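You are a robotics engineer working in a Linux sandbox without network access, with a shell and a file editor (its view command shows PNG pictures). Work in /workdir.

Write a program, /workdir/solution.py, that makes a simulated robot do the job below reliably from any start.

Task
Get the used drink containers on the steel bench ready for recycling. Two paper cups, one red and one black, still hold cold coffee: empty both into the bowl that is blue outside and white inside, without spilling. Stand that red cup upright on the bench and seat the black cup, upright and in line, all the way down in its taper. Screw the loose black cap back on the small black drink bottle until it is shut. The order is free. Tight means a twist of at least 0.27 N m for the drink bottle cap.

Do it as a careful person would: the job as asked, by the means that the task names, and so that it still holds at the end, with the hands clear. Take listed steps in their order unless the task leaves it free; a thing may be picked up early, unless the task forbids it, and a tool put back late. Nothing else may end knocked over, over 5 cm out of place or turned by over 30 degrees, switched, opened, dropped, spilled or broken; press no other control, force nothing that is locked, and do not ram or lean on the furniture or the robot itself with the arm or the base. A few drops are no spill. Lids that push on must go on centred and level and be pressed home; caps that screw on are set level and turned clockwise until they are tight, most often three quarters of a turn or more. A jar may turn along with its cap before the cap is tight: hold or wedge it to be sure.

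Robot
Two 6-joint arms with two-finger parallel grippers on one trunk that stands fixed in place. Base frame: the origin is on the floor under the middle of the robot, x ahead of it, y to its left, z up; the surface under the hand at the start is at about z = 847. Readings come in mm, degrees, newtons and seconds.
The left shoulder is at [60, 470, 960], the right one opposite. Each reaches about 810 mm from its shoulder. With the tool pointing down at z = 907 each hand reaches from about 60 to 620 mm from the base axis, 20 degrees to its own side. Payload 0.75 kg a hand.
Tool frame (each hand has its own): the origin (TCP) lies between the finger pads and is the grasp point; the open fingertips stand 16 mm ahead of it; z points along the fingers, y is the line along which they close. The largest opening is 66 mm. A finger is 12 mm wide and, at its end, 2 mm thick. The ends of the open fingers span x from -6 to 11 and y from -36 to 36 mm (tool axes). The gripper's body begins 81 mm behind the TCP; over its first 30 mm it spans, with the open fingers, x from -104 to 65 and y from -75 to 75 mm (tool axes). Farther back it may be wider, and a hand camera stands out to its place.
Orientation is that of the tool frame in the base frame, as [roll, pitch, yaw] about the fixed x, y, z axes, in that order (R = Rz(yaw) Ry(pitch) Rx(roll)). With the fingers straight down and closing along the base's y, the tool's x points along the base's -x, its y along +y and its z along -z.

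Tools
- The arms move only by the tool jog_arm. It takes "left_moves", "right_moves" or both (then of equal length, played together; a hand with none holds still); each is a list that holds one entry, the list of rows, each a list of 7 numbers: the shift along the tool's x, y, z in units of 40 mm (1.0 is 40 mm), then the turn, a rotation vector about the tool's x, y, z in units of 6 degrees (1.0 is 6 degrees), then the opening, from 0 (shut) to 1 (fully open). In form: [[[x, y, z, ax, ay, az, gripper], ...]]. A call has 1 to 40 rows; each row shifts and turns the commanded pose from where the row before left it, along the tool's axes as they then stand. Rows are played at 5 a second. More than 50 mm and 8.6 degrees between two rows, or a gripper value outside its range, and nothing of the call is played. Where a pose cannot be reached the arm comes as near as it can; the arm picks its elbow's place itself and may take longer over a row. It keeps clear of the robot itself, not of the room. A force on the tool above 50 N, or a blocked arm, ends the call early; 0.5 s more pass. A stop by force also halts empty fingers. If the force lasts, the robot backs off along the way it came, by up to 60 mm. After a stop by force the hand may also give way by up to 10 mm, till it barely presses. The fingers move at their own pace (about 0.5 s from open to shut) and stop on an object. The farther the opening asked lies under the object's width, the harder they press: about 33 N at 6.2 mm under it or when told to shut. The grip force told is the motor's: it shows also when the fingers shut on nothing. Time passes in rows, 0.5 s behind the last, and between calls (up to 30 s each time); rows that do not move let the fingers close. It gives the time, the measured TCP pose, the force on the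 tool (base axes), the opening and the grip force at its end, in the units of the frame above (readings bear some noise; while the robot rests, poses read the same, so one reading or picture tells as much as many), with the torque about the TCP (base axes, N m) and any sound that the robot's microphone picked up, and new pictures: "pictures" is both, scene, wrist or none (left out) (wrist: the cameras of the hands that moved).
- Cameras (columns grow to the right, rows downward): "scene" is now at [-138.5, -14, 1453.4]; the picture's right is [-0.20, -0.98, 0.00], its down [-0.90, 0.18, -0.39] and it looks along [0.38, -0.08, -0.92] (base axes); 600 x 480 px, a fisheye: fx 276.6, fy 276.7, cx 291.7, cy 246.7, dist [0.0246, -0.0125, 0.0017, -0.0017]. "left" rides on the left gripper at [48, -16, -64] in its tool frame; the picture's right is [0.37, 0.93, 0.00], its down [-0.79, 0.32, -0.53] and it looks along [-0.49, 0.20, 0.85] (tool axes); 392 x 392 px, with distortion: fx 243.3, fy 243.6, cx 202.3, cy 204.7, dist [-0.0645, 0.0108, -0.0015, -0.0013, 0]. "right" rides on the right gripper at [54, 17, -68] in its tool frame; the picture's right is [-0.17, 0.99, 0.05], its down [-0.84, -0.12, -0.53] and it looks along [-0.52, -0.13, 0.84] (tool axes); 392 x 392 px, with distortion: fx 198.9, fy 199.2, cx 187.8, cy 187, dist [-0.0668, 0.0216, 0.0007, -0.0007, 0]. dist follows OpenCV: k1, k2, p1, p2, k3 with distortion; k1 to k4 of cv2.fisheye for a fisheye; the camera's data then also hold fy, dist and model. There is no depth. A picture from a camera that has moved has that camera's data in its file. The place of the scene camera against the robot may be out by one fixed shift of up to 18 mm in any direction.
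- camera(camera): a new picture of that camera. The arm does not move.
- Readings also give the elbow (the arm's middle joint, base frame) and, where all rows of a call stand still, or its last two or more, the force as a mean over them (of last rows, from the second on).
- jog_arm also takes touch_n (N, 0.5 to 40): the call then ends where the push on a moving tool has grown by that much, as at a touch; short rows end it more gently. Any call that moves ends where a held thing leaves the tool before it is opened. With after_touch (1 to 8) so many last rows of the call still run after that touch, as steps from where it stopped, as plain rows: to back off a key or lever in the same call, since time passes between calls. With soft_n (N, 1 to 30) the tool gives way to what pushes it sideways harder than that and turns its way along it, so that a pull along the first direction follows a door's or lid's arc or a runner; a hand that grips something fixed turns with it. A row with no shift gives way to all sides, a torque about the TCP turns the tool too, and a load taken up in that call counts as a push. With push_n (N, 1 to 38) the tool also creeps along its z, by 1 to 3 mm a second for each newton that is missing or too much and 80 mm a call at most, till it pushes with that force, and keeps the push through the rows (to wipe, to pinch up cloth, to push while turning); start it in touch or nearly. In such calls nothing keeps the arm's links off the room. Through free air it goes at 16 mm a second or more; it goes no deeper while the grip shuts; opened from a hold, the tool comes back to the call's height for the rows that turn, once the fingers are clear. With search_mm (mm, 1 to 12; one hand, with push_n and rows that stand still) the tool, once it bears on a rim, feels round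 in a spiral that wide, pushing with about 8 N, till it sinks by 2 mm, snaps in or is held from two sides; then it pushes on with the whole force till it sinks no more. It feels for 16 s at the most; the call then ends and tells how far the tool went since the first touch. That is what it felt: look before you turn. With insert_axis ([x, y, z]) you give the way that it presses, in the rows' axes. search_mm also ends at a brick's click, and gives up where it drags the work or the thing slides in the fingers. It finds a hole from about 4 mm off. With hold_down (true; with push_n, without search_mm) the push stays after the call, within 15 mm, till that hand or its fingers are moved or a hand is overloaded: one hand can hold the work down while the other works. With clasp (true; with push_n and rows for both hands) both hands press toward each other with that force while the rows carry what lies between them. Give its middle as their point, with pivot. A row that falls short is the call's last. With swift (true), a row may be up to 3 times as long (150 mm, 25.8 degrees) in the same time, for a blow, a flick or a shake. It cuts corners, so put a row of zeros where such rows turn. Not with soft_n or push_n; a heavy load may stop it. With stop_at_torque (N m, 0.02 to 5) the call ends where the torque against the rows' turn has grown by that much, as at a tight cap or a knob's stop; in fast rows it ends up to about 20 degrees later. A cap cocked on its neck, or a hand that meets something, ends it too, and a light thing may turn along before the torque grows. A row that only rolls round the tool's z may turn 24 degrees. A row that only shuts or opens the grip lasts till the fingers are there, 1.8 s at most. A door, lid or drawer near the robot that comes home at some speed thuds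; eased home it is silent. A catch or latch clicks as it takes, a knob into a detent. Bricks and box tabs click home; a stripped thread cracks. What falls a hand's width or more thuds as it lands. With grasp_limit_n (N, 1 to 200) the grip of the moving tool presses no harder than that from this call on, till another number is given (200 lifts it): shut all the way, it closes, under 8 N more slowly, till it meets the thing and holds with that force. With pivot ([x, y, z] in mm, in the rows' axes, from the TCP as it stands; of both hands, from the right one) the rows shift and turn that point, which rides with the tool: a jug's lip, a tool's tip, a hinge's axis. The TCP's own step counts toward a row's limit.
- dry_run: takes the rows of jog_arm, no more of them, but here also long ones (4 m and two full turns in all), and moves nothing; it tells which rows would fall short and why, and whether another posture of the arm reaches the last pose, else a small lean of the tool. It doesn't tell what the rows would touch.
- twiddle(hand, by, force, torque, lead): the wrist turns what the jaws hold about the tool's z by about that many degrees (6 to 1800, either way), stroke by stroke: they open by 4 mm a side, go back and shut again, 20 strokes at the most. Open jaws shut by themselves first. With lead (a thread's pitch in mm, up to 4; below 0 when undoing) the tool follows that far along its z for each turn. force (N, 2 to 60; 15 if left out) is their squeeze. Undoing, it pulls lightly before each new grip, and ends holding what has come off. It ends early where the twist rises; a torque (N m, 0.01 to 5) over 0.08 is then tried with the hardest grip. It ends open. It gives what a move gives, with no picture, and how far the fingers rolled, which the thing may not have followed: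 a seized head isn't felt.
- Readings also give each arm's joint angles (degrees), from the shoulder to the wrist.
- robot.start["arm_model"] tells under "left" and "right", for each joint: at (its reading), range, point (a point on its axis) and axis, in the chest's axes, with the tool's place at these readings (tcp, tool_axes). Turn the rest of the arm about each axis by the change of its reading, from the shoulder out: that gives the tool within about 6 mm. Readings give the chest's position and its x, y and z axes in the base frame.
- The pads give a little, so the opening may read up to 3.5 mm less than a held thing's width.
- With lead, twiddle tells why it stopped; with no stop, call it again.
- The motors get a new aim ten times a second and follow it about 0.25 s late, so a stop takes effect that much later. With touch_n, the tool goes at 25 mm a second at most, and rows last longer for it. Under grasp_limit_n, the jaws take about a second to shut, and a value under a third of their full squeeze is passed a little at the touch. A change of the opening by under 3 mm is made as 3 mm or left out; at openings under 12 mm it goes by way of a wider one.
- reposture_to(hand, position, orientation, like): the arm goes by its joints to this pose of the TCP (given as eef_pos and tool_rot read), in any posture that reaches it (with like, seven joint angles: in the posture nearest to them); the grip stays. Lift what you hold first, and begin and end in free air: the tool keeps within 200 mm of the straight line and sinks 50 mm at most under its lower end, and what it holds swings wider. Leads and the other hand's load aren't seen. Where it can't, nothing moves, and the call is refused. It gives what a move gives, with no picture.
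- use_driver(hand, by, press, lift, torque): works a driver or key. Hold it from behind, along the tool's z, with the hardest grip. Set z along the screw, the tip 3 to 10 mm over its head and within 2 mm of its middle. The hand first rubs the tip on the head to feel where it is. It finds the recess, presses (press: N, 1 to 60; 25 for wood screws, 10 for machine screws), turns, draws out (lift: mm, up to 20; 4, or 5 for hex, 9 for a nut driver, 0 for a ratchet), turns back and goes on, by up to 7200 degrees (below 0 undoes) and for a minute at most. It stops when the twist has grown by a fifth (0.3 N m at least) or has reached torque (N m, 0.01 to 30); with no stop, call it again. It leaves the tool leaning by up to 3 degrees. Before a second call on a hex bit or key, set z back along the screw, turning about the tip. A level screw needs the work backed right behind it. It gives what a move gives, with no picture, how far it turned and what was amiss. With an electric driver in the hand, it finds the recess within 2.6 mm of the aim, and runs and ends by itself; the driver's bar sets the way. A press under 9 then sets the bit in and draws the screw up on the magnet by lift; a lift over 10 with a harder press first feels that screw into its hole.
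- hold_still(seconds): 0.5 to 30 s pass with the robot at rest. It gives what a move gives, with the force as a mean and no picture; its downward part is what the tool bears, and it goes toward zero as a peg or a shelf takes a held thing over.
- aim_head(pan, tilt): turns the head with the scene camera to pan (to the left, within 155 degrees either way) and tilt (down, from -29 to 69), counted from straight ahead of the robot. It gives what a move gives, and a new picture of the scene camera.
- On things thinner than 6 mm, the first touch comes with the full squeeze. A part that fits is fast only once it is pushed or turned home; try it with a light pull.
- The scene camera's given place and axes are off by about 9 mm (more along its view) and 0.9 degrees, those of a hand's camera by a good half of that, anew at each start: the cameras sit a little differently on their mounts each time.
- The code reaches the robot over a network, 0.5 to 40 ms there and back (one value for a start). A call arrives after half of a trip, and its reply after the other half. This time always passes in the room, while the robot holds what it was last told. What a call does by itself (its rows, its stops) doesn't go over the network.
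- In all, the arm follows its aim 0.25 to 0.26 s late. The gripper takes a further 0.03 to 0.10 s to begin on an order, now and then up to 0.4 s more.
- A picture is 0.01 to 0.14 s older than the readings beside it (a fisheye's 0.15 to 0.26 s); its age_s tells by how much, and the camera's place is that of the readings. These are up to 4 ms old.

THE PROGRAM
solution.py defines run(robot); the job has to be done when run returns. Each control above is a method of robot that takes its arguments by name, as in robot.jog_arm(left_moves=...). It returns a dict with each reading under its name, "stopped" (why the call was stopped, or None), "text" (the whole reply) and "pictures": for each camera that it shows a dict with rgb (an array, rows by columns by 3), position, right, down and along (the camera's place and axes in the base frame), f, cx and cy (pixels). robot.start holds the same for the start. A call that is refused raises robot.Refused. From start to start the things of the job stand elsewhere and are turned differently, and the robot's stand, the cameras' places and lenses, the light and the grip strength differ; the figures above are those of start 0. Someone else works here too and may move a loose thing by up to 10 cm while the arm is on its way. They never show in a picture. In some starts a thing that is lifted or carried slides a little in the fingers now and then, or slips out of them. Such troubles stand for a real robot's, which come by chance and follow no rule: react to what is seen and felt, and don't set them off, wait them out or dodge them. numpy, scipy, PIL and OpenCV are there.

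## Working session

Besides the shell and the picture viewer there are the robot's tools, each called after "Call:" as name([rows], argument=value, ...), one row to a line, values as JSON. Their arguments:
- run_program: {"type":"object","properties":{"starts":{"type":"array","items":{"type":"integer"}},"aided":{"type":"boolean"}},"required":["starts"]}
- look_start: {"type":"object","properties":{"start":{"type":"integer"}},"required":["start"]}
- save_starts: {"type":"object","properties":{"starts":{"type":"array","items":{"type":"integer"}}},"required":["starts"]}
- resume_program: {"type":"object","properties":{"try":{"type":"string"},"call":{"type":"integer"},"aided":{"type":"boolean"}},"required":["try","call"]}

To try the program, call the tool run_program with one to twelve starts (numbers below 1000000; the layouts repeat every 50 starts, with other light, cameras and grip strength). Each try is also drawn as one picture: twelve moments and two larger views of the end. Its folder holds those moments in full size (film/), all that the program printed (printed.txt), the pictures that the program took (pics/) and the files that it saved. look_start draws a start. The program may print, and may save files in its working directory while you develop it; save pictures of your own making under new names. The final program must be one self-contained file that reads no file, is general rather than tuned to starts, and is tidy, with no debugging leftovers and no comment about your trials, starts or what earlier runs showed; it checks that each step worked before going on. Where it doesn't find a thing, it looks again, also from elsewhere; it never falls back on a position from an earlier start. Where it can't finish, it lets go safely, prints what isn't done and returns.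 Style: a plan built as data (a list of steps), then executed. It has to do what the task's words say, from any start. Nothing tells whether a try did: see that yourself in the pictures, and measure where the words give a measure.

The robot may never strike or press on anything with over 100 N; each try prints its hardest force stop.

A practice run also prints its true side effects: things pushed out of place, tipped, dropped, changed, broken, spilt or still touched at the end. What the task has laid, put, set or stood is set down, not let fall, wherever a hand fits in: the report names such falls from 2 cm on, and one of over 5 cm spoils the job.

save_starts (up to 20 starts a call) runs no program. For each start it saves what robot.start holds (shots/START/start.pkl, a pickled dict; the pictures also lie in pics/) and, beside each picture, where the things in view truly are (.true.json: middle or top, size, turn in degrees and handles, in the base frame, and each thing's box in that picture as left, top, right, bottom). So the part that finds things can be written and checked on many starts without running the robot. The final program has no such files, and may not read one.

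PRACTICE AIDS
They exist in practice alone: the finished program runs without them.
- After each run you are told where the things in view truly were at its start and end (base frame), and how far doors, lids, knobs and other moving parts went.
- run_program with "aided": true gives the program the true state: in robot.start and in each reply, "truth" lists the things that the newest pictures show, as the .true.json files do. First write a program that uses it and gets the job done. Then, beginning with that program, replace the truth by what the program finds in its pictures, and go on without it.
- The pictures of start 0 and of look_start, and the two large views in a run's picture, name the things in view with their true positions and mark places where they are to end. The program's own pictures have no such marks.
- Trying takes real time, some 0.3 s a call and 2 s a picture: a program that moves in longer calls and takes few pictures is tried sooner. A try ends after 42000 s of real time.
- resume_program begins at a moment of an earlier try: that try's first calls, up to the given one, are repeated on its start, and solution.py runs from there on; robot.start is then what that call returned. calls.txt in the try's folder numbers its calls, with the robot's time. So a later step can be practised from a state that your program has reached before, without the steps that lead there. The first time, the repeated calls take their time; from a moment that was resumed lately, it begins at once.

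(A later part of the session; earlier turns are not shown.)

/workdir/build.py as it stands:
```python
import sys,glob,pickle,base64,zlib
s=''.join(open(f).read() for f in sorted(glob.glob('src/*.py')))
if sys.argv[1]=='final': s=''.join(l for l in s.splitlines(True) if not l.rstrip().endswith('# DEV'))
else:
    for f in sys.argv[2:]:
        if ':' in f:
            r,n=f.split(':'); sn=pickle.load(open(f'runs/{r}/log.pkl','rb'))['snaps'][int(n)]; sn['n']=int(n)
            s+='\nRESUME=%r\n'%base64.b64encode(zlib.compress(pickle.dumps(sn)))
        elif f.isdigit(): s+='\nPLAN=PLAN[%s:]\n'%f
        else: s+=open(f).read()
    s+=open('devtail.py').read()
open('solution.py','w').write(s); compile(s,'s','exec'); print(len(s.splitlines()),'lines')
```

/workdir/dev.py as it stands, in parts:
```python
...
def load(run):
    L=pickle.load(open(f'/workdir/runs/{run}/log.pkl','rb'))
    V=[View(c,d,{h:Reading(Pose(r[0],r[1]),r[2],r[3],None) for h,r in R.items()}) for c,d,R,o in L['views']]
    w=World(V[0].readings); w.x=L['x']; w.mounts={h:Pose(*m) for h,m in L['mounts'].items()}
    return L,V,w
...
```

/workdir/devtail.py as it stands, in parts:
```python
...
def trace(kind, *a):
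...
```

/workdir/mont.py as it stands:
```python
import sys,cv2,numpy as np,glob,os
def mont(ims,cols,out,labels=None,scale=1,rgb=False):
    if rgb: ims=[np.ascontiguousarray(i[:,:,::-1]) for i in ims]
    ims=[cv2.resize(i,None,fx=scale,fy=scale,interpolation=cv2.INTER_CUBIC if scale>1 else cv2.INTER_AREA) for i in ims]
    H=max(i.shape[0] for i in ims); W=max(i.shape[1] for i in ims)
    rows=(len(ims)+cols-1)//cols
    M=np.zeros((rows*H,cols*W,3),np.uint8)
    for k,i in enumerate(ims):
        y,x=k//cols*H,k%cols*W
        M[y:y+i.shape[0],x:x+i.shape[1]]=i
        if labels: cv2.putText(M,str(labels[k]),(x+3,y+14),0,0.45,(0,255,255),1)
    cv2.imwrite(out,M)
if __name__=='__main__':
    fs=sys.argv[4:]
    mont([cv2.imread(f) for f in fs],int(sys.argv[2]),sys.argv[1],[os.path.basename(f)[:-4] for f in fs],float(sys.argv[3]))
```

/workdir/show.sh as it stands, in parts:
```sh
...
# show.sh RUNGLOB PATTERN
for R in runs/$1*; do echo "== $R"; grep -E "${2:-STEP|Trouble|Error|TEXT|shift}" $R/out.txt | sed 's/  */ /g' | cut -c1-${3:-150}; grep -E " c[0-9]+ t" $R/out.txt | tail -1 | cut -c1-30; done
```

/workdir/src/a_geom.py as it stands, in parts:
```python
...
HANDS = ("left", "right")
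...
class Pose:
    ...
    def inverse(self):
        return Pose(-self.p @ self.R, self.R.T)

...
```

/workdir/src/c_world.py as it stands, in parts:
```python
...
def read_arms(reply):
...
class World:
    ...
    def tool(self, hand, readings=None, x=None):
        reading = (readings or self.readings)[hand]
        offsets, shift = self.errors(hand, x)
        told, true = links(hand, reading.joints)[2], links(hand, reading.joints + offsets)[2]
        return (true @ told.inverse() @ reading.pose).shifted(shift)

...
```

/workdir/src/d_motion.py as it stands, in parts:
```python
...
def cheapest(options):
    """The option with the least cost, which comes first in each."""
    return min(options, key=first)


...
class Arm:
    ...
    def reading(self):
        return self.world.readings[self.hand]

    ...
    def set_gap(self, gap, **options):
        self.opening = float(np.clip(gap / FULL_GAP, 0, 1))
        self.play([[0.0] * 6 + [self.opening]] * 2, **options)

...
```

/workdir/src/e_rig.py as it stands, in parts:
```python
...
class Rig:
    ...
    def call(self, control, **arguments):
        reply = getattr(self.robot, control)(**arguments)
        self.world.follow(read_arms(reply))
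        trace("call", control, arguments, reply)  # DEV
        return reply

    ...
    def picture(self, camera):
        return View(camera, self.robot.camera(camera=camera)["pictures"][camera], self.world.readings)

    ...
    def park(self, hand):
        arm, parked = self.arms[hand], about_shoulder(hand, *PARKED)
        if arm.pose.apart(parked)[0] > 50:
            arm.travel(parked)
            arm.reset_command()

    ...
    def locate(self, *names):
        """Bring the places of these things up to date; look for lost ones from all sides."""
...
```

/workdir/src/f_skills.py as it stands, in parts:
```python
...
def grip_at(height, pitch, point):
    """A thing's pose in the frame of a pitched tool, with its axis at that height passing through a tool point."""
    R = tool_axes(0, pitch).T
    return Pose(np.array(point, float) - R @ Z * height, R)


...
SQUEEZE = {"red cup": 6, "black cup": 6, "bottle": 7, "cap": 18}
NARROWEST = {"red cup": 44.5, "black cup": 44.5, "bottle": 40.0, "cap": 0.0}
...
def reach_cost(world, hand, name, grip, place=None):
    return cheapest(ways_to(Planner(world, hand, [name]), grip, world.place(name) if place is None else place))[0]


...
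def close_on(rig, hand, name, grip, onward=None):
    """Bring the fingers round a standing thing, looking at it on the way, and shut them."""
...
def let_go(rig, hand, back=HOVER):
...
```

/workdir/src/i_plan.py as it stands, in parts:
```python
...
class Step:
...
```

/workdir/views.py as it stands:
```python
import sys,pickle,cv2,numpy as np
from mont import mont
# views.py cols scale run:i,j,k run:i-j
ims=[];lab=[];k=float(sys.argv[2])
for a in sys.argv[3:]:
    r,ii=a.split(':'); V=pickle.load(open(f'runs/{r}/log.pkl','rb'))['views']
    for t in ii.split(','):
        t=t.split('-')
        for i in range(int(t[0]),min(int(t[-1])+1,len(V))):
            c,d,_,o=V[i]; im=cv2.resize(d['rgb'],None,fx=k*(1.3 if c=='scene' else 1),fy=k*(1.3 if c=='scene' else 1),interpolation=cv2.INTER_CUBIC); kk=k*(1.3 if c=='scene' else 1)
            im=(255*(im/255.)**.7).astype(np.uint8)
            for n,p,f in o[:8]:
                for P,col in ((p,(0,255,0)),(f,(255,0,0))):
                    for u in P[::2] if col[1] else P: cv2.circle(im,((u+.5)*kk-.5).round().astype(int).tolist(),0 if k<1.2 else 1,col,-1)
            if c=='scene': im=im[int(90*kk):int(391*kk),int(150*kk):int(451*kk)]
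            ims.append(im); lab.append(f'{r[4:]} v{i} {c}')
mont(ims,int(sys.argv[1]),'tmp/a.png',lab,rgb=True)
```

View /workdir/runs/021_start9/film.png

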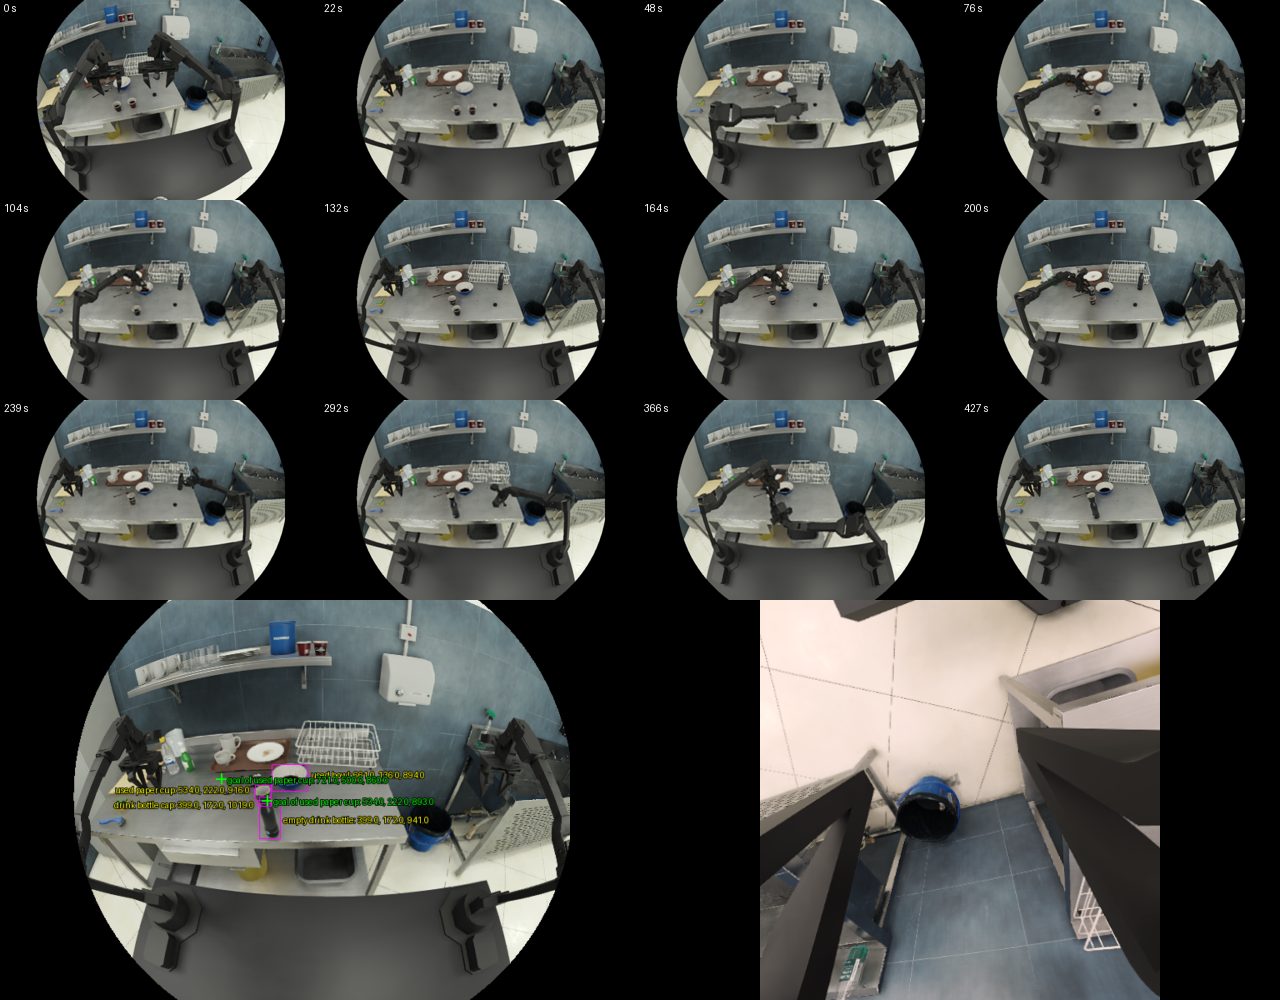

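```bash
cd /workdir && cat > grips.py <<'E'
import pickle,sys,glob
for r in sorted(glob.glob(f'runs/{sys.argv[1]}*')):
    L=pickle.load(open(f'{r}/log.pkl','rb')); o=[]; h=None; k=0
    for c,a,x in L['calls']:
        if a.get('grasp_limit_n') and float(sys.argv[2])<=a['grasp_limit_n']<=float(sys.argv[3]) and not h: h='left' if 'left_moves' in a else 'right'; o.append(f"\n   t{x['clock']:.0f}{h[0]}"); k=0
        if h and 'clock' in x:
            if x[h+'_finger_gap']>55: h=None; continue
            k+=1
            if k<14 or x['stopped']: o.append(f"{x[h+'_finger_gap']}/{x[h+'_finger_force']}"+('H' if c=='hold_still' else '')+('!' if x['stopped'] else ''))
    print(r,' '.join(o))
E
python3 grips.py 016 6 6; python3 grips.py 021 6 6; for R in runs/021*; do echo $R $(grep -E " c[0-9]+ t" $R/out.txt | tail -1 | cut -c1-30); done
```

```text
runs/016_start1 
   t50r 47.1/3.0 45.0/3.5 45.0/4.0 45.0/3.7 45.0/3.7 45.0/3.3 45.0/4.0H 45.0/3.3 45.0/3.3 45.0/3.4 45.0/3.4 45.0/3.5 44.7/5.8 
   t156r 48.0/4.7 45.9/4.2 45.9/4.2 45.9/4.1 45.9/4.0 45.9/4.0 45.9/3.3H 45.9/3.6 45.9/4.6 45.9/3.6 45.9/3.7 45.9/3.8 45.9/4.0
runs/016_start27 
   t61l 47.5/5.1 45.9/3.6 45.9/3.6 45.9/3.4 45.1/4.0 45.1/4.4 45.1/4.5 45.1/4.4H 45.1/4.2 45.1/4.2 45.1/3.7 45.1/4.0 45.1/4.3 
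   t160l 46.4/3.4 45.6/3.7 45.6/3.7 45.6/3.9 45.6/3.8 45.6/4.4 45.6/3.8H 45.6/3.4 45.6/4.0 45.6/4.0 45.6/4.2 45.6/3.8 45.6/3.6
runs/016_start8 
   t63l 49.0/6.8 44.9/4.3 44.9/3.8 44.9/4.0 44.9/3.6 44.9/4.0 44.9/3.9H 44.9/4.1 44.9/4.2 44.9/3.3 44.9/3.6 44.9/3.9 44.9/3.7 
   t150l 46.9/4.3 45.8/4.1 45.8/3.4 45.8/3.4 45.8/3.3 45.8/3.3 45.8/3.7 45.8/3.2H 45.8/3.5 45.8/4.1 45.8/3.8 45.8/3.4 45.8/3.4
runs/021_start11 
   t61l 46.1/5.8 45.2/3.2 45.2/3.7 45.2/2.9 45.2/3.3 45.2/2.7 44.5/0.0! 44.5/0.1H 44.5/0.0 44.5/0.0 44.5/0.1 44.5/0.1 44.5/0.1
runs/021_start2 
   t58l 46.6/4.8 45.1/3.3 45.1/4.0 45.1/3.5 45.1/3.2 45.1/3.6 45.1/3.5H 45.1/3.6 45.1/2.8 45.1/3.6 45.1/3.6 45.1/3.4 45.1/2.8 
   t141l 45.8/3.3 45.1/2.0! 44.9/1.4 44.9/1.2 44.9/1.5 44.9/1.6 44.9/1.5H 44.9/1.1 44.9/1.6 44.9/1.3 44.9/2.1 44.9/1.2 44.9/1.3 
   t257l 44.4/0.4 44.4/0.4 44.4/0.6 44.2/0.0 44.2/0.0 44.2/0.0 44.2/0.0 44.2/0.0 44.2/0.1 44.2/0.0 44.2/0.0 44.2/0.1 44.2/0.2
runs/021_start22 
   t60l 47.7/3.7 45.6/3.8 45.6/3.8 45.6/3.7 45.6/4.0 45.6/3.8 45.6/3.3H 44.3/0.0! 44.3/0.0 44.3/0.1 44.3/0.1 44.3/0.1 44.3/0.1
runs/021_start3 
   t67l 46.0/3.6 45.2/4.5 45.2/3.9 45.2/4.2 45.2/3.5 45.2/3.8 45.2/3.6H 45.2/3.9 45.2/3.1 45.2/3.6 45.2/3.4 45.2/3.5 45.2/4.4 
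   t157l 47.8/3.3 45.8/4.0 45.8/4.4 45.8/4.1 45.8/3.7 45.8/4.2 45.8/4.1 45.8/3.9H 45.8/4.0 45.8/4.0 45.8/3.6 45.8/4.2 45.8/4.2
runs/021_start4 
   t52r 46.4/3.5 45.5/3.4 45.5/3.9 45.5/3.1 45.5/3.6 45.4/3.5 45.5/4.0 45.5/3.4H 45.5/4.0 45.4/3.5 45.5/3.6 45.4/4.1 45.5/3.4 
   t157l 47.9/5.0 45.5/3.8 45.5/3.2 45.5/3.8 45.5/4.6 45.5/4.3 45.5/4.2H 45.5/4.4 45.5/3.6 45.5/3.6 45.5/4.0 45.5/3.8 45.5/4.0
runs/021_start5 
   t54r 47.7/3.8 45.8/3.7 45.8/3.7 45.8/3.6 45.8/3.3 45.8/3.9 45.8/3.6H 45.8/3.4 45.8/3.6 45.8/4.0 45.8/4.0 45.8/4.0 45.8/3.5 44.7/1.3! 
   t149l 46.4/2.9 45.5/3.6 45.3/2.9 45.3/2.7 45.3/3.0 45.3/2.4 45.3/3.0 45.1/2.2 45.1/1.9 45.1/1.7 45.1/1.2! 45.1/0.5 44.9/0.7 
   t188r 46.9/7.8 45.1/3.3 45.1/3.2 45.1/2.8 45.1/3.2 45.1/3.3 45.1/3.4H 44.9/0.2! 44.9/0.0 44.9/0.1 44.9/0.0 44.9/0.2 44.9/0.1
runs/021_start6 
   t53l 47.8/4.3 46.5/3.3 46.5/3.1 46.5/3.5 46.5/3.0 46.5/3.5 46.5/3.8H 46.5/3.2 46.5/3.6 46.5/3.2 46.5/3.8 46.5/3.8 46.3/2.6 44.7/2.9! 
   t137l 48.4/3.7 46.3/4.3 46.3/4.2 46.3/4.5 46.3/3.9 46.3/3.9 46.3/4.3H 44.7/0.1! 44.7/0.0 44.7/0.1 44.7/0.1 44.7/0.2 44.7/0.0
runs/021_start9 
   t66l 48.4/8.2 46.3/4.6 46.3/3.2 46.3/3.8 46.3/4.1 46.3/3.9 46.3/3.9H 46.3/3.5 46.3/3.8 46.3/3.7 46.3/4.1 46.4/4.3 46.4/4.7 
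   t148l 48.5/8.0 45.6/3.8 45.2/3.0 45.2/3.0 45.2/2.8 45.2/3.0 45.2/3.2 45.2/2.4H 45.2/3.2 45.1/2.8! 45.1/3.1 45.1/3.3 45.1/3.7
runs/021_start11 c533 t583 w5178/63 l 1r z8
runs/021_start2 c621 t790 w2334/51 reposture
runs/021_start22 c863 t1117 w9973/183 l 1r
runs/021_start3 c236 t414 w1290/58 reposture
runs/021_start4 c214 t379 w1244/43 reposture
runs/021_start5 c583 t778 w1723/98 r 1r z8
runs/021_start6 c630 t857 w2676/75 l 2r z8
runs/021_start9 c271 t427 w1276/36 reposture
```

```bash
cd /workdir && for s in 2 5 6 11 22; do echo == $s; grep -nE "heard|left the tool" runs/021_start$s/out.txt | sed 's/  */ /g; s/the commanded pose is now the measured one//; s/F \[.*\] gap/gap/' | cut -c1-200 | head -7; done; sed -n 352,366p runs/021_start6/out.txt | cut -c1-150; sed -n 308,320p runs/021_start11/out.txt | cut -c1-150; grep -n -B12 -A3 "left the tool" runs/021_start22/out.txt | cut -c1-150 | head -18
```

```text
== 2
354: c83 t143 w712/18 l 5r z922.8 gap 45.10 2.00 stopped in row 4 (left hand): the held thing left the tool;  TEXT heard: crack | stopped in row 4 (left hand): the held thing left the tool; the comman
508: c153 t268 w1595/24 l 13r z994.4 gap 44.20 0.00 TEXT heard: thud, thud
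== 5
286: c60 t115 w612/23 r 2r z904.3 gap 44.70 1.30 stopped in row 2 (right hand): the held thing left the tool;  TEXT stopped in row 2 (right hand): the held thing left the tool; the commanded pose is n
378: c100 t161 w676/26 l 1r z891.4 gap 45.10 1.20 stopped in row 1 (left hand): the held thing left the tool;  TEXT stopped in row 1 (left hand): the held thing left the tool; the commanded pose is no
432: c129 t220 w915/28 r 26r z992.1 gap 44.90 0.20 stopped in row 12 (right hand): the held thing left the tool;  TEXT heard: crack | stopped in row 12 (right hand): the held thing left the tool; the 
== 6
285: c52 t110 w1104/23 l 2r z895.7 gap 44.70 2.90 stopped in row 2 (left hand): the held thing left the tool;  TEXT stopped in row 2 (left hand): the held thing left the tool; the commanded pose is no
363: c84 t171 w1702/27 l 30r z995.9 gap 44.70 0.10 stopped in row 29 (left hand): the held thing left the tool;  TEXT heard: crack | stopped in row 29 (left hand): the held thing left the tool; the co
== 11
315: c52 t94 w498/12 l 28r z959.0 gap 44.50 0.00 stopped in row 28 (left hand): the held thing left the tool;  TEXT stopped in row 28 (left hand): the held thing left the tool; the commanded pose is n
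316: c53 t98 w587/12 hold_still r 0r {'seconds': 2.5} z1158.9 gap 66.00 0.00 TEXT heard: thud, thud
== 22
269: c51 t96 w678/11 l 30r z992.8 gap 44.30 0.00 stopped in row 30 (left hand): the held thing left the tool;  TEXT heard: crack | stopped in row 30 (left hand): the held thing left the tool; the comm
272: c52 t132 w1387/48 l 28r z944.8 gap 44.30 0.00 TEXT heard: thud
  c79 picture v26 scene
    sight v26 scene bowl ag 0.88 seen 1.00 chi 2 [ 0.8 -4.0  0.0  4.5  0.5 -0.5]  
    sight v26 scene bottle ag 0.95 seen 1.00 chi 0 [ 0.5  0.5  0.0 -0.8  0.1 -0.1]  
    sight v26 scene red cup ag 0.85 seen 1.00 chi 1 [-0.4  0.7 -0.3 -1.2  0.6 -0.7]  
 pour left 0.74 [-85.5   1.0  58.0   3.0]
  c80 t156 w1660/27  l 40r  z980.8 F [ 4.6 -3.3  5.1] gap 46.30 3.90  
  c81 t162 w1687/27  l 28r  z970.3 F [ 1.1 -1.2  3.3] gap 46.30 3.90  
  c82 t165 w1691/27 hold_still r 0r {'seconds': 2.5} z1160.7 F [-0.3 -0.2 -1.7] gap 66.00 0.00  
  c83 picture v27 left
    sight v27 left black cup ag 0.94 seen 0.78 chi -0 [ 0.4  0.6  1.0 -0.2 -1.1  0.3]  
 tilt 106.40
  c84 t171 w1702/27  l 30r  z995.9 F [-11.1   6.7  -6.0] gap 44.70 0.10 stopped in row 29 (left hand): the held thing left the tool; the commanded pos
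STEP 84 seat the black cup in the red one
  c85 t177 w1712/27  l 24r  z1003.5 F [ 3.1 -1.6  7.3] gap 44.70 0.00  
  c86 picture v28 left
  c50 picture v16 scene
    sight v16 scene bowl ag 0.90 seen 1.00 chi 2 [ 3.4 -4.5 -7.8  4.5 -0.4  0.5]  
    sight v16 scene bottle ag 1.00 seen 1.00 chi 1 [-1.0  1.1  3.2 -0.5  0.0 -0.0]  
    sight v16 scene black cup ag 0.84 seen 1.00 chi 0 [-0.7  0.8  3.2 -1.2  0.2 -0.2]  
    sight v16 scene cap ag 1.00 seen 1.00 chi 0 [-0.1  0.7  1.7  1.7 -0.6  0.6]  
 pour left 0.70 [-72.9   1.0  58.0   3.0]
  c51 t88 w241/12  l 40r  z975.4 F [ 2.2 -0.1  5.8] gap 45.20 2.70  
  c52 t94 w498/12  l 28r  z959.0 F [-7.0 -1.7 -0.3] gap 44.50 0.00 stopped in row 28 (left hand): the held thing left the tool; the commanded pose is 
  c53 t98 w587/12 hold_still r 0r {'seconds': 2.5} z1158.9 F [ 0.0 -1.3 -0.6] gap 66.00 0.00  TEXT heard: thud, thud
  c54 picture v17 left
 UNSEEN in hand red cup
 tilt 107.60
  c55 t104 w681/12  l 30r  z996.2 F [ 2.7 -0.7  5.1] gap 44.50 0.00  
257-  c46 picture v16 scene
258-    sight v16 scene bowl ag 0.88 seen 1.00 chi 1 [-0.3 -3.6 -4.0  2.3 -0.2  0.3]  
259-    sight v16 scene bottle ag 0.95 seen 1.00 chi 0 [-0.1 -0.2  1.8 -0.3 -0.2  0.2]  
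260-    sight v16 scene black cup ag 0.86 seen 1.00 chi 1 [ 0.1 -0.6 -1.1 -1.5  0.1 -0.1]  
261-    sight v16 scene cap ag 1.00 seen 1.00 chi 1 [ 0.2  0.1  1.0 -2.9 -0.0  0.0]  
262- pour left 0.87 [-2.3 -1.0 58.0  3.0]
263-  c47 t80 w241/11  l 40r  z978.9 F [ 16.0 -18.2   0.1] gap 45.60 4.00  
264-  c48 t86 w452/11  l 27r  z961.0 F [ 2.1 -2.0  3.7] gap 45.60 3.80  
265-  c49 t89 w530/11 hold_still r 0r {'seconds': 2.5} z1156.5 F [-3.1 -1.1 -1.4] gap 66.00 0.10  
266-  c50 picture v17 left
267-    sight v17 left red cup ag 0.98 seen 0.78 chi -0 [-0.1  0.2  0.9  0.1  0.6 -0.1]  
268- tilt 108.12
269:  c51 t96 w678/11  l 30r  z992.8 F [-2.7  5.2 -1.7] gap 44.30 0.00 stopped in row 30 (left hand): the held thing left the tool; the commanded pose
270-STEP 51 stand the red cup on the bench
271- put red cup 0.34 [300.0  25.0 854.9]
272-  c52 t132 w1387/48  l 28r  z944.8 F [ 0.3 -2.2  5.3] gap 44.30 0.00  TEXT heard: thud
```

```bash
cd /workdir && cat > inhand.py <<'E'
from dev import *
# inhand.py run hand idx t0 t1 : true cup pose in the (estimated) tool frame
for a in sys.argv[1:]:
    r,h,word,t0,t1=a.split(','); L,V,w=load(r); print(r)
    for c,args,x in L['calls']:
        if 'clock' in x and float(t0)<=x['clock']<=float(t1):
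            R=read_arms(x); tool=w.tool(h,R); T=[t for t in x['truth'] if word in t['name']]
            if not T: continue
            t=min(T,key=lambda t:np.linalg.norm(tool.p-t['centre']))
            print(f"  t{x['clock']:.0f} gap {R[h].gap} f {x[h+'_finger_force']} rel",tool.inverse()(np.array(t['centre'])),'tilt',t['tilt'],'yaw',t.get('yaw'),'size',t['size'],'z',t['centre'][2], 'crack' if 'crack' in x['text'] else '')
E
python3 inhand.py 021_start22,left,cup,57,97 021_start6,left,cup,135,172 021_start11,left,cup,59,99 021_start2,left,cup,138,150; python3 -c "
import pickle;L=pickle.load(open('runs/021_start22/log.pkl','rb'));print([t for t in L['calls'][25][2]['truth'] if 'paper' in t['name']][0])"
```

```text
021_start22
  t57 gap 66.0 f 0.0 rel [15.3  1.4 21.0] tilt 0 yaw 161.0 size [57.0, 54.0, 58.0] z 886.0 
  t60 gap 47.7 f 3.7 rel [15.5  0.7 21.4] tilt 0 yaw 160.0 size [57.0, 54.0, 58.0] z 886.0 
  t62 gap 45.6 f 3.8 rel [15.3  0.5 21.2] tilt 1 yaw 160.0 size [57.0, 54.0, 58.0] z 899.0 
  t67 gap 45.6 f 3.8 rel [15.2 -1.0 22.8] tilt 1 yaw -173.0 size [57.0, 54.0, 58.0] z 964.0 
  t71 gap 45.6 f 3.7 rel [15.4 -2.2 22.5] tilt 1 yaw -173.0 size [57.0, 54.0, 58.0] z 964.0 
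  t80 gap 45.6 f 4.0 rel [16.8  3.9 21.8] tilt 62 yaw 120.0 size [57.0, 54.0, 58.0] z 963.0 
  t86 gap 45.6 f 3.8 rel [19.7  2.2 22.8] tilt 107 yaw 131.0 size [57.0, 54.0, 58.0] z 966.0 
  t89 gap 45.6 f 3.3 rel [19.7  2.2 22.8] tilt 107 yaw 131.0 size [57.0, 54.0, 58.0] z 966.0 
  t96 gap 44.3 f 0.0 rel [ 43.8 -23.0  83.2] tilt 13 yaw -158.0 size [57.0, 54.0, 58.0] z 900.0 crack
021_start6
  t135 gap 65.8 f 0.2 rel [17.5  0.2 18.4] tilt 0 yaw 105.0 size [57.0, 54.0, 58.0] z 885.0 
  t137 gap 48.4 f 3.7 rel [17.7 -0.1 18.4] tilt 0 yaw 105.0 size [57.0, 54.0, 58.0] z 885.0 
  t139 gap 46.3 f 4.3 rel [17.5  0.3 18.6] tilt 0 yaw 106.0 size [57.0, 54.0, 58.0] z 894.0 
  t142 gap 46.3 f 4.2 rel [16.5 -0.2 19.6] tilt 0 yaw 115.0 size [57.0, 54.0, 58.0] z 962.0 
  t146 gap 46.3 f 4.5 rel [17.0 -1.9 19.7] tilt 1 yaw 115.0 size [57.0, 54.0, 58.0] z 963.0 
  t156 gap 46.3 f 3.9 rel [18.7  1.0 19.0] tilt 63 yaw 178.0 size [57.0, 54.0, 58.0] z 959.0 
  t162 gap 46.3 f 3.9 rel [17.9  2.9 20.1] tilt 107 yaw 57.0 size [57.0, 54.0, 58.0] z 965.0 
  t165 gap 46.3 f 4.3 rel [17.9  3.0 20.1] tilt 107 yaw 57.0 size [57.0, 54.0, 58.0] z 965.0 
  t171 gap 44.7 f 0.1 rel [19.4 44.4 95.8] tilt 27 yaw 110.0 size [57.0, 54.0, 58.0] z 900.0 crack
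021_start11
  t61 gap 46.1 f 5.8 rel [19.0 -0.7 15.8] tilt 0 yaw 67.0 size [57.0, 54.0, 58.0] z 883.0 
  t63 gap 45.2 f 3.2 rel [18.9 -0.6 15.9] tilt 0 yaw 67.0 size [57.0, 54.0, 58.0] z 893.0 
  t72 gap 45.2 f 3.7 rel [16.8 -3.6 18.1] tilt 1 yaw 4.0 size [57.0, 54.0, 58.0] z 991.0 
  t74 gap 45.2 f 2.9 rel [15.5 -3.4 18.7] tilt 3 yaw -4.0 size [57.0, 54.0, 58.0] z 962.0 
  t79 gap 45.2 f 3.3 rel [15.3 -3.9 18.7] tilt 3 yaw -3.0 size [57.0, 54.0, 58.0] z 961.0 
  t88 gap 45.2 f 2.7 rel [21.2  0.3 18.7] tilt 60 yaw 101.0 size [57.0, 54.0, 58.0] z 961.0 
  t94 gap 44.5 f 0.0 rel [-15.0 192.7  54.5] tilt 0 yaw 166.0 size [57.0, 54.0, 58.0] z 882.0 
  t98 gap 44.5 f 0.1 rel [-15.0 192.7  54.5] tilt 0 yaw 166.0 size [57.0, 54.0, 58.0] z 882.0 
021_start2
  t139 gap 66.0 f 0.0 rel [ 8.9 -4.2 30.9] tilt 0 yaw 5.0 size [57.0, 54.0, 58.0] z 888.0 
  t141 gap 45.8 f 3.3 rel [ 5.8 -4.0 30.0] tilt 0 yaw 4.0 size [57.0, 54.0, 58.0] z 889.0 
  t143 gap 45.1 f 2.0 rel [10.9 -4.3 34.7] tilt 0 yaw 4.0 size [57.0, 54.0, 58.0] z 889.0 crack
  t147 gap 44.9 f 1.4 rel [13.2 -1.9 34.4] tilt 3 yaw -6.0 size [57.0, 54.0, 58.0] z 973.0 
{'name': 'used paper cup', 'centre': [288.0, -96.0, 886.0], 'size': [57.0, 54.0, 58.0], 'yaw': 161.0, 'tilt': 0, 'foot_top_z': [857.0, 916.0]}
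```

```bash
cd /workdir && python3 views.py 4 0.9 021_start22:12,13,15,17 021_start11:13,14,15,17
```

```text
(no output)
```

View /workdir/tmp/a.png

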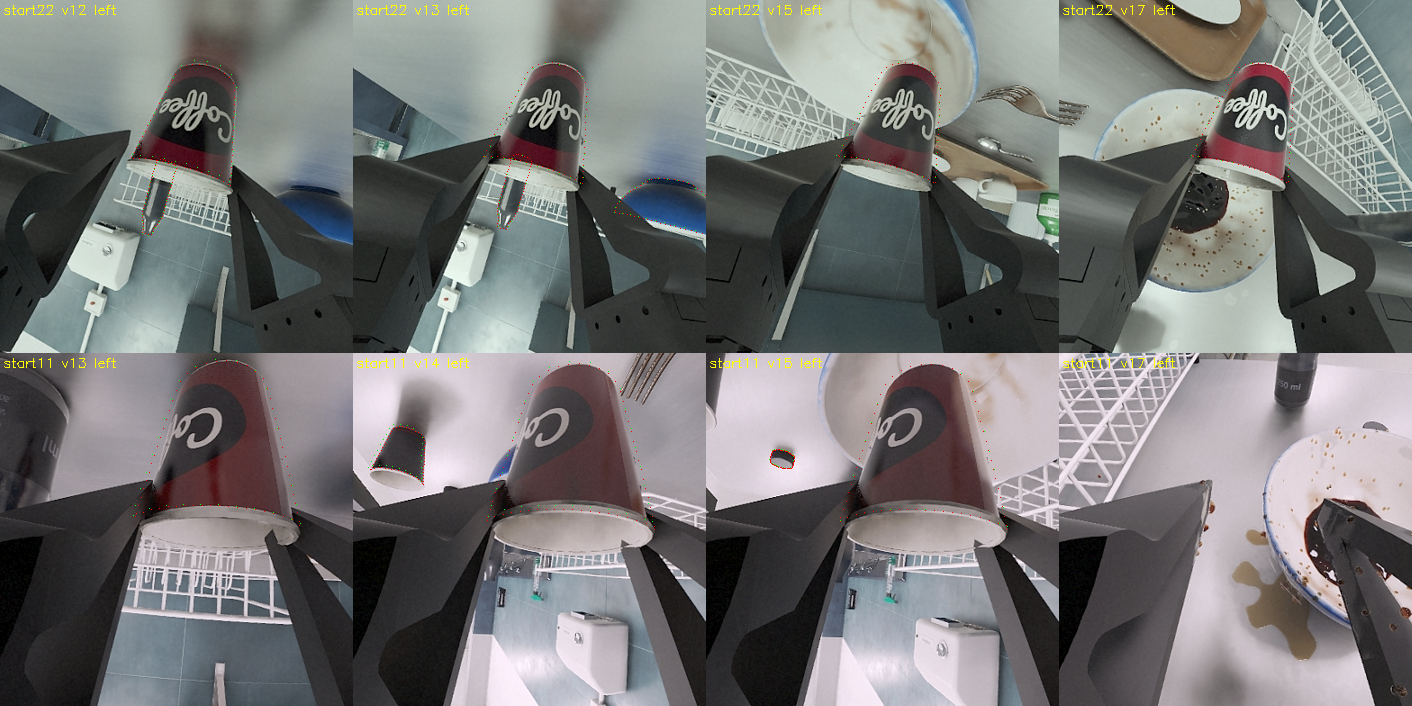

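```bash
cd /workdir
cat > exp_tail.py <<'E'

def squeeze_test(rig, name, height, point):
    world = rig.world
    rig.locate(name)
    cost, hand, grip = cheapest((reach_cost(world, h, name, g), h, g) for h in HANDS for g in [grip_at(height, p, point) for p in (35, 45)])
    arm = rig.arms[hand]
    SQUEEZE[name] = 2; NARROWEST[name] = 0
    close_on(rig, hand, name, grip)
    for limit in (2, 3, 4, 5, 6, 7, 8, 10, 12, 15, 20):
        arm.set_gap(0, grasp_limit_n=limit)
        r = rig.call("hold_still", seconds=2.0)
        if limit in (3, 6, 10): rig.picture(hand)
        crack = any('crack' in c[2].get('text', '') for c in DEVS['calls'][-2:])
        trace("SQ", name, height, limit, r[hand + '_finger_gap'], r[hand + '_finger_force'], crack)
        if crack or arm.reading.gap < 30: break
    let_go(rig, hand); rig.park(hand)
TRIES = 1
PLAN = [PLAN[0], Step("a", squeeze_test, ("red cup", 42, (2, 0, 1))), Step("b", squeeze_test, ("black cup", 56, (-1, 0, 1)))]
E
python3 build.py dev exp_tail.py; python3 grips.py 021_start[349] 7 7 | cut -c1-120
```

```text
1792 lines
runs/021_start3 
   t273r 45.0/5.8 45.0/5.8 45.0/6.2 45.0/5.3 45.0/5.8 45.0/5.6 45.0/5.6 45.0/5.8 45.0/5.7 45.0/5.7 45.2/5.1 45.0/5.6 
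   t359l 45.6/7.3 45.6/7.5 45.6/6.8 45.6/7.1 45.6/7.2 45.6/7.0 45.6/7.1 45.6/7.0 45.6/6.8 45.6/7.2 45.6/7.3 45.6/6.9 45.
runs/021_start4 
   t247r 47.9/4.7 47.9/4.7 47.9/5.0 47.9/4.5 47.9/4.6 47.9/4.4 47.9/4.7 47.9/4.5 47.9/4.6 47.9/4.4 47.9/4.3 47.9/4.2 47.
   t325l 45.0/7.2 44.9/6.6 44.9/7.0 44.9/7.0 44.9/6.8 44.9/7.0 44.9/6.7 44.9/6.3 44.9/6.9 44.9/6.7 45.1/7.4 45.0/7.4 44.
runs/021_start9 
   t249r 44.5/6.1 43.9/4.3 42.6/5.8 42.6/6.7 42.6/6.3 42.6/5.8 42.6/6.2 42.6/6.3 42.6/5.9 42.6/5.8 42.6/6.2 42.6/6.7 
   t366r 42.9/5.9 42.6/4.8 42.6/4.7 42.6/4.8 42.6/4.6 42.6/4.7 42.6/4.5 42.6/4.5 42.6/4.7 42.6/4.8 42.6/4.6 42.6/4.5 42.
```

Call:
run_program(starts=[22,6,11,1], aided=true)

```text
start 22: the program ran to its end; ended at 144 s after 89 calls; force stops 0; side effects: litter cup broken; litter cup broken; picture: runs/022_start22/film.png
truly, at the start (base frame, mm): used paper cup middle [288.0, -96.0, 886.0], turned 161.0 degrees; used bowl middle [511.0, 65.0, 891.0], turned -97.0 degrees; steel bench top top [647.0, 445.0, 857.0], turned -94.0 degrees; used paper cup middle [326.0, 157.0, 886.0], turned 4.0 degrees; empty drink bottle middle [558.0, -215.0, 938.0], turned 24.0 degrees; drink bottle cap middle [358.0, -117.0, 863.0], turned -123.0 degrees; used fork middle [522.0, 271.0, 868.0], turned -87.0 degrees
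truly, at the end (base frame, mm): used paper cup middle [289.0, -96.0, 886.0], turned 159.0 degrees; used bowl middle [511.0, 65.0, 891.0], turned -97.0 degrees; steel bench top top [647.0, 445.0, 857.0], turned -94.0 degrees; used paper cup middle [326.0, 156.0, 886.0], turned 6.0 degrees; empty drink bottle middle [558.0, -215.0, 938.0], turned 24.0 degrees; used fork middle [522.0, 271.0, 868.0], turned -87.0 degrees
truly, parts that move: steel bench drawer slides from 0 (shut) to 605 (open) mm: 0 at the start, 0 to 0 on the way, 0 at the end
All steps are done.

start 6: the program ran to its end; ended at 146 s after 97 calls; force stops 0; side effects: litter cup broken; litter cup broken; picture: runs/022_start6/film.png
truly, at the start (base frame, mm): used paper cup middle [269.0, 52.0, 885.0], turned -170.0 degrees; used bowl middle [451.0, 71.0, 890.0], turned 112.0 degrees; steel bench top top [613.0, 487.0, 856.0], turned -89.0 degrees; used paper cup middle [352.0, 268.0, 885.0], turned 105.0 degrees; empty drink bottle middle [307.0, -66.0, 937.0], turned 150.0 degrees; used fork middle [438.0, 398.0, 867.0], turned -108.0 degrees; drink bottle cap middle [384.0, -96.0, 862.0], turned -92.0 degrees; used teaspoon middle [538.0, 414.0, 863.0], turned -98.0 degrees
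truly, at the end (base frame, mm): used paper cup middle [269.0, 53.0, 885.0], turned -171.0 degrees; used bowl middle [451.0, 71.0, 890.0], turned 112.0 degrees; steel bench top top [613.0, 487.0, 856.0], turned -89.0 degrees; used paper cup middle [352.0, 267.0, 885.0], turned 106.0 degrees; empty drink bottle middle [307.0, -66.0, 937.0], turned 150.0 degrees; used fork middle [438.0, 398.0, 867.0], turned -108.0 degrees; used teaspoon middle [538.0, 414.0, 863.0], turned -98.0 degrees
truly, parts that move: steel bench drawer slides from 0 (shut) to 605 (open) mm: 0 at the start, 0 to 0 on the way, 0 at the end
All steps are done.

start 11: the program ran to its end; ended at 142 s after 92 calls; force stops 0; side effects: litter cup broken; litter cup broken; picture: runs/022_start11/film.png
truly, at the start (base frame, mm): used paper cup middle [515.0, 90.0, 882.0], turned 68.0 degrees; used bowl middle [535.0, 267.0, 887.0], turned 169.0 degrees; steel bench top top [617.0, 669.0, 853.0], turned -85.0 degrees; used paper cup middle [369.0, 197.0, 882.0], turned 166.0 degrees; empty drink bottle middle [542.0, -8.0, 934.0], turned 54.0 degrees; drink bottle cap middle [434.0, 49.0, 859.0], turned -137.0 degrees
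truly, at the end (base frame, mm): used paper cup middle [515.0, 91.0, 882.0], turned 68.0 degrees; used bowl middle [535.0, 267.0, 887.0], turned 169.0 degrees; steel bench top top [617.0, 669.0, 853.0], turned -85.0 degrees; used paper cup middle [369.0, 197.0, 882.0], turned 166.0 degrees; empty drink bottle middle [542.0, -8.0, 934.0], turned 54.0 degrees; used fork middle [523.0, 469.0, 864.0], turned -83.0 degrees; used teaspoon middle [615.0, 498.0, 860.0], turned -80.0 degrees
All steps are done.

start 1: the program ran to its end; ended at 145 s after 93 calls; force stops 0; side effects: litter cup broken; litter cup broken; picture: runs/022_start1/film.png
truly, at the start (base frame, mm): used paper cup middle [411.0, -175.0, 876.0], turned -163.0 degrees; used bowl middle [578.0, -50.0, 881.0], turned -165.0 degrees; steel bench top top [612.0, 367.0, 847.0], turned -84.0 degrees; used paper cup middle [319.0, 200.0, 876.0], turned 97.0 degrees; empty drink bottle middle [544.0, -228.0, 928.0], turned -96.0 degrees; drink bottle cap middle [422.0, -254.0, 853.0], turned -54.0 degrees; pump bottle of dish soap pump middle [671.0, 601.0, 1006.0], slid to -0.0 (shut 0.0, open 13.0); used fork middle [490.0, 279.0, 858.0], turned -53.0 degrees; lid middle [668.0, 695.0, 1057.0], turned -84.0 degrees
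truly, at the end (base frame, mm): used paper cup middle [412.0, -175.0, 876.0], turned -163.0 degrees; used bowl middle [578.0, -50.0, 881.0], turned -165.0 degrees; steel bench top top [612.0, 367.0, 847.0], turned -84.0 degrees; used paper cup middle [318.0, 200.0, 876.0], turned 98.0 degrees; empty drink bottle middle [544.0, -228.0, 928.0], turned -96.0 degrees; drink bottle cap middle [422.0, -254.0, 853.0], turned -54.0 degrees; used fork middle [490.0, 279.0, 858.0], turned -53.0 degrees; pump bottle of dish soap pump middle [671.0, 601.0, 1006.0], slid to -0.0 (shut 0.0, open 13.0); lid middle [668.0, 695.0, 1057.0], turned -84.0 degrees
truly, parts that move: pump bottle of dish soap pump slides from 0 (shut) to 13 (open) mm: -0 at the start, -0 to -0 on the way, -0 at the end; steel bench drawer slides from 0 (shut) to 605 (open) mm: 0 at the start, 0 to 0 on the way, 0 at the end
All steps are done.
```

```bash
cd /workdir; for R in runs/022*; do echo $R; for c in red black; do grep "SQ $c" $R/out.txt | awk '{printf "%s:%.1f/%.1f%s ", $5,$6,$7,($8=="True"?" CRACK":"")}'; echo; done; done
```

```text
runs/022_start1
2:43.8/2.0 3:43.8/2.4 4:43.8/2.5 5:43.8/2.5 6:42.0/3.9 7:41.4/4.7 8:40.5/5.7 10:39.0/7.3 12:35.4/9.5 CRACK 
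2:46.2/2.7 3:46.2/3.4 4:46.2/2.9 5:46.2/2.9 6:45.6/4.3 7:45.0/4.7 8:43.8/5.7 10:39.0/7.6 CRACK 
runs/022_start11
2:42.2/4.3 3:42.2/4.3 4:42.2/4.3 5:42.2/4.1 6:42.2/4.3 7:41.5/4.1 8:40.6/4.8 10:37.6/7.7 12:33.2/10.3 CRACK 
2:46.9/1.5 3:46.9/2.1 4:46.9/2.4 5:45.7/2.8 6:44.9/3.5 7:43.5/4.4 8:42.5/5.1 10:38.2/9.1 CRACK 
runs/022_start22
2:43.7/2.8 3:43.7/2.9 4:43.7/2.6 5:43.7/2.6 6:42.8/3.0 7:41.5/4.3 8:40.9/6.1 10:37.8/7.6 12:33.2/9.7 CRACK 
2:47.1/2.8 3:47.1/2.5 4:47.1/2.4 5:47.1/2.9 6:45.3/3.6 7:45.0/5.2 8:43.7/5.5 10:38.8/7.3 CRACK 
runs/022_start6
2:44.7/3.2 3:44.7/2.9 4:44.7/3.0 5:42.1/4.9 6:42.1/5.2 7:42.1/4.4 8:41.3/5.1 10:36.4/7.9 CRACK 
2:47.3/3.0 3:47.3/3.6 4:47.3/3.3 5:47.3/3.3 6:46.3/3.9 7:46.0/5.0 8:45.0/5.2 10:42.1/7.6 12:38.5/9.2 CRACK 
```

```bash
cd /workdir
sed -n 336,362p runs/021_start2/out.txt | cut -c1-140 | grep -v -E "bowl|bottle|cap|red"; python3 - <<'E'
import pickle
L=pickle.load(open('runs/021_start22/log.pkl','rb'))
c=[c for c in L['calls'] if c[2].get('stopped')][0]
open('exp_tail.py','w').write('''
ROWS=%r
def replay(rig):
    def show(r):
        tool = rig.world.tool('left'); T=[t for t in r['truth'] if 'paper' in t['name']]
        t=min(T,key=lambda t:np.linalg.norm(tool.p-t['centre']))
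        trace('REL', tool.inverse()(np.array(t['centre'])), t['tilt'], t['yaw'], r['left_finger_gap'], r['left_finger_force'], 'crack' in r['text'])
    for a,b in SPLIT:
        r = rig.call('jog_arm', left_moves=[ROWS[a:b]]); show(r); rig.picture('left')
        if r['left_finger_force']<.5: break
    raise KeyError
PLAN=[Step('r',replay,after=())]
SPLIT=[(0,22),(22,24),(24,26),(26,28),(28,30)]
'''%c[1]['left_moves'][0])
E
python3 build.py dev exp_tail.py 021_start22:49; sed -n 48,52p runs/021_start22/calls.txt | cut -c1-100
```

```text
    settle left [-0.3  0.6 -2.5] 0.35 [0.0 0.0 0.0 0.0 0.0 0.0]
  c75 t134 w700/18  l 1r  z942.1 F [ 9.0 -1.4 -5.1] gap 66.00 0.10  
    settle left [ 0.7  0.5 -1.1] 0.29 [ 0.0 -0.1  0.0  0.0  0.0  0.0]
  c76 t134 w701/18  l 1r  z941.5 F [21.3 -3.0 -2.4] gap 66.00 0.20  
    settle left [-0.5  0.4 -1.8] 0.25 [ 0.0 -0.2  0.1  0.3  0.0  0.0]
  c77 t135 w701/18  l 1r  z943.2 F [-0.5  0.1 -6.0] gap 66.00 0.00  
    settle left [ 0.5 -0.4 -0.1] 0.24 [ 0.0 -0.2  0.0  0.3  0.0  0.0]
  c78 picture v22 left
    sight v22 left black cup ag 0.93 seen 1.00 chi 0 [-0.2  0.6 -0.4 -0.1  0.0  0.2]  
  c79 t138 w705/18  l 10r  z917.3 F [-17.1   4.4   2.0] gap 66.00 0.10  
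    settle left [0.2 0.4 0.1] 0.24 [ 0.0 -0.2  0.0  0.3  0.0  0.0]
  c80 picture v23 left
    sight v23 left black cup ag 0.96 seen 0.93 chi 0 [-0.4 -0.4 -0.8 -0.4 -0.1  0.0]  
  c81 t139 w706/18  l 1r  z917.6 F [16.6 -4.1 -2.7] gap 66.00 0.00  
    settle left [ 0.8 -0.2  0.7] 0.29 [ 0.0 -0.2  0.0  0.3  0.0  0.0]
  c82 t141 w709/18  l 2r {'grasp_limit_n': 6} z915.8 F [ 4.0 -0.9 -0.2] gap 45.80 3.30  
  c83 t143 w712/18  l 5r  z922.8 F [ 3.4 -1.4 -0.6] gap 45.10 2.00 stopped in row 4 (left hand): the held thing left the tool; the commanded
  c84 picture v24 left
    sight v24 left black cup ag 0.75 seen 0.80 chi -0 [ 1.8  0.3  1.7  0.4  1.9 -0.4]  
 pour left 1.58 [-72.8   1.0  50.0  10.0]
  c85 t147 w720/18  l 15r  z1008.0 F [17.3 -6.5 -2.2] gap 44.90 1.40  
  c86 picture v25 left
    sight v25 left black cup ag 1.00 seen 0.84 chi -0 [ 0.9  0.7  3.2 -0.2 -1.5  0.2]  
1789 lines
48 85.7 s jog_arm
49 88.7 s hold_still
50 88.7 s camera
51 96.2 s jog_arm
52 132.3 s jog_arm
```

Call:
resume_program(try="021_start22", call=50, aided=true)

```text
start 22: the program ran to its end; ended at 97 s after 8 calls; force stops 0; side effects: litter cup tipped; litter cup broken; spilled 9 ml or g; something was spilt; picture: runs/023_start22/film.png
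truly, at the start (base frame, mm): used paper cup middle [288.0, -96.0, 886.0], turned 161.0 degrees; used bowl middle [511.0, 65.0, 891.0], turned -97.0 degrees; steel bench top top [647.0, 445.0, 857.0], turned -94.0 degrees; used paper cup middle [326.0, 157.0, 886.0], turned 4.0 degrees; empty drink bottle middle [558.0, -215.0, 938.0], turned 24.0 degrees; drink bottle cap middle [358.0, -117.0, 863.0], turned -123.0 degrees; used fork middle [522.0, 271.0, 868.0], turned -87.0 degrees
truly, at the end (base frame, mm): used paper cup middle [948.0, 21.0, 1020.0], turned -33.0 degrees; used bowl middle [511.0, 65.0, 891.0], turned -97.0 degrees; steel bench top top [647.0, 445.0, 857.0], turned -94.0 degrees; used paper cup middle [326.0, 157.0, 886.0], turned 4.0 degrees; empty drink bottle middle [558.0, -215.0, 938.0], turned 24.0 degrees; used fork middle [522.0, 271.0, 868.0], turned -87.0 degrees; drink bottle cap middle [358.0, -117.0, 863.0], turned -123.0 degrees; used teaspoon middle [627.0, 319.0, 864.0], turned -97.0 degrees; used plate middle [820.0, 210.0, 871.0], turned -94.0 degrees; dish rack middle [778.0, -175.0, 918.0], turned -94.0 degrees; return tray middle [816.0, 293.0, 868.0], turned -94.0 degrees
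    try: _run(robot)
         ~~~~^^^^^^^
  File "solution.py", line 1712, in run
    if not set(step.after) & set(to_do) and attempt(rig, step):
                                            ~~~~~~~^^^^^^^^^^^
  File "solution.py", line 1700, in attempt
    step.action(rig, *step.arguments)
    ~~~~~~~~~~~^^^^^^^^^^^^^^^^^^^^^^
  File "solution.py", line 1726, in replay
    raise KeyError
KeyError
```

```bash
cd /workdir; grep -E "REL" runs/023*/out.txt | cut -c1-150
```

```text
 REL [15.0  2.4 22.3] 29 157.00 45.60 4.30 False
 REL [14.2  2.2 22.2] 22 166.00 45.60 4.00 False
 REL [14.3  0.7 20.5] 12 172.00 45.00 2.70 False
 REL [190.3  41.7 -26.4] 0 4.00 44.30 0.00 True
```

```bash
cd /workdir && python3 - <<'E'
from dev import *
L,V,w=load('023_start22')
mont([cv2.resize((255*(v.data['rgb'][40:290,90:340]/255.)**.7).astype(np.uint8),None,fx=1.6,fy=1.6,interpolation=cv2.INTER_CUBIC) for v in V],4,'tmp/a.png',['']*4,rgb=True)
E
grep -E " c[0-9]+ t" runs/023*/out.txt | cut -c1-260
```

```text
  c50 t94 w470/1  l 22r  z995.2 F [ 7.1 -7.6 -3.2] gap 45.60 4.30  
  c52 t95 w529/1  l 2r  z996.0 F [ 15.8 -16.5   1.9] gap 45.60 4.00  
  c54 t96 w551/1  l 2r  z995.8 F [ 14.3 -17.0   1.8] gap 45.00 2.70  
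  c56 t97 w607/1  l 2r  z994.5 F [-4.9  7.2 -3.3] gap 44.30 0.00 stopped in row 2 (left hand): the held thing left the tool; the commanded pose is now the measured one TEXT heard: crack | stopped in row 2 (left hand): the held thing left the tool; the commande
```

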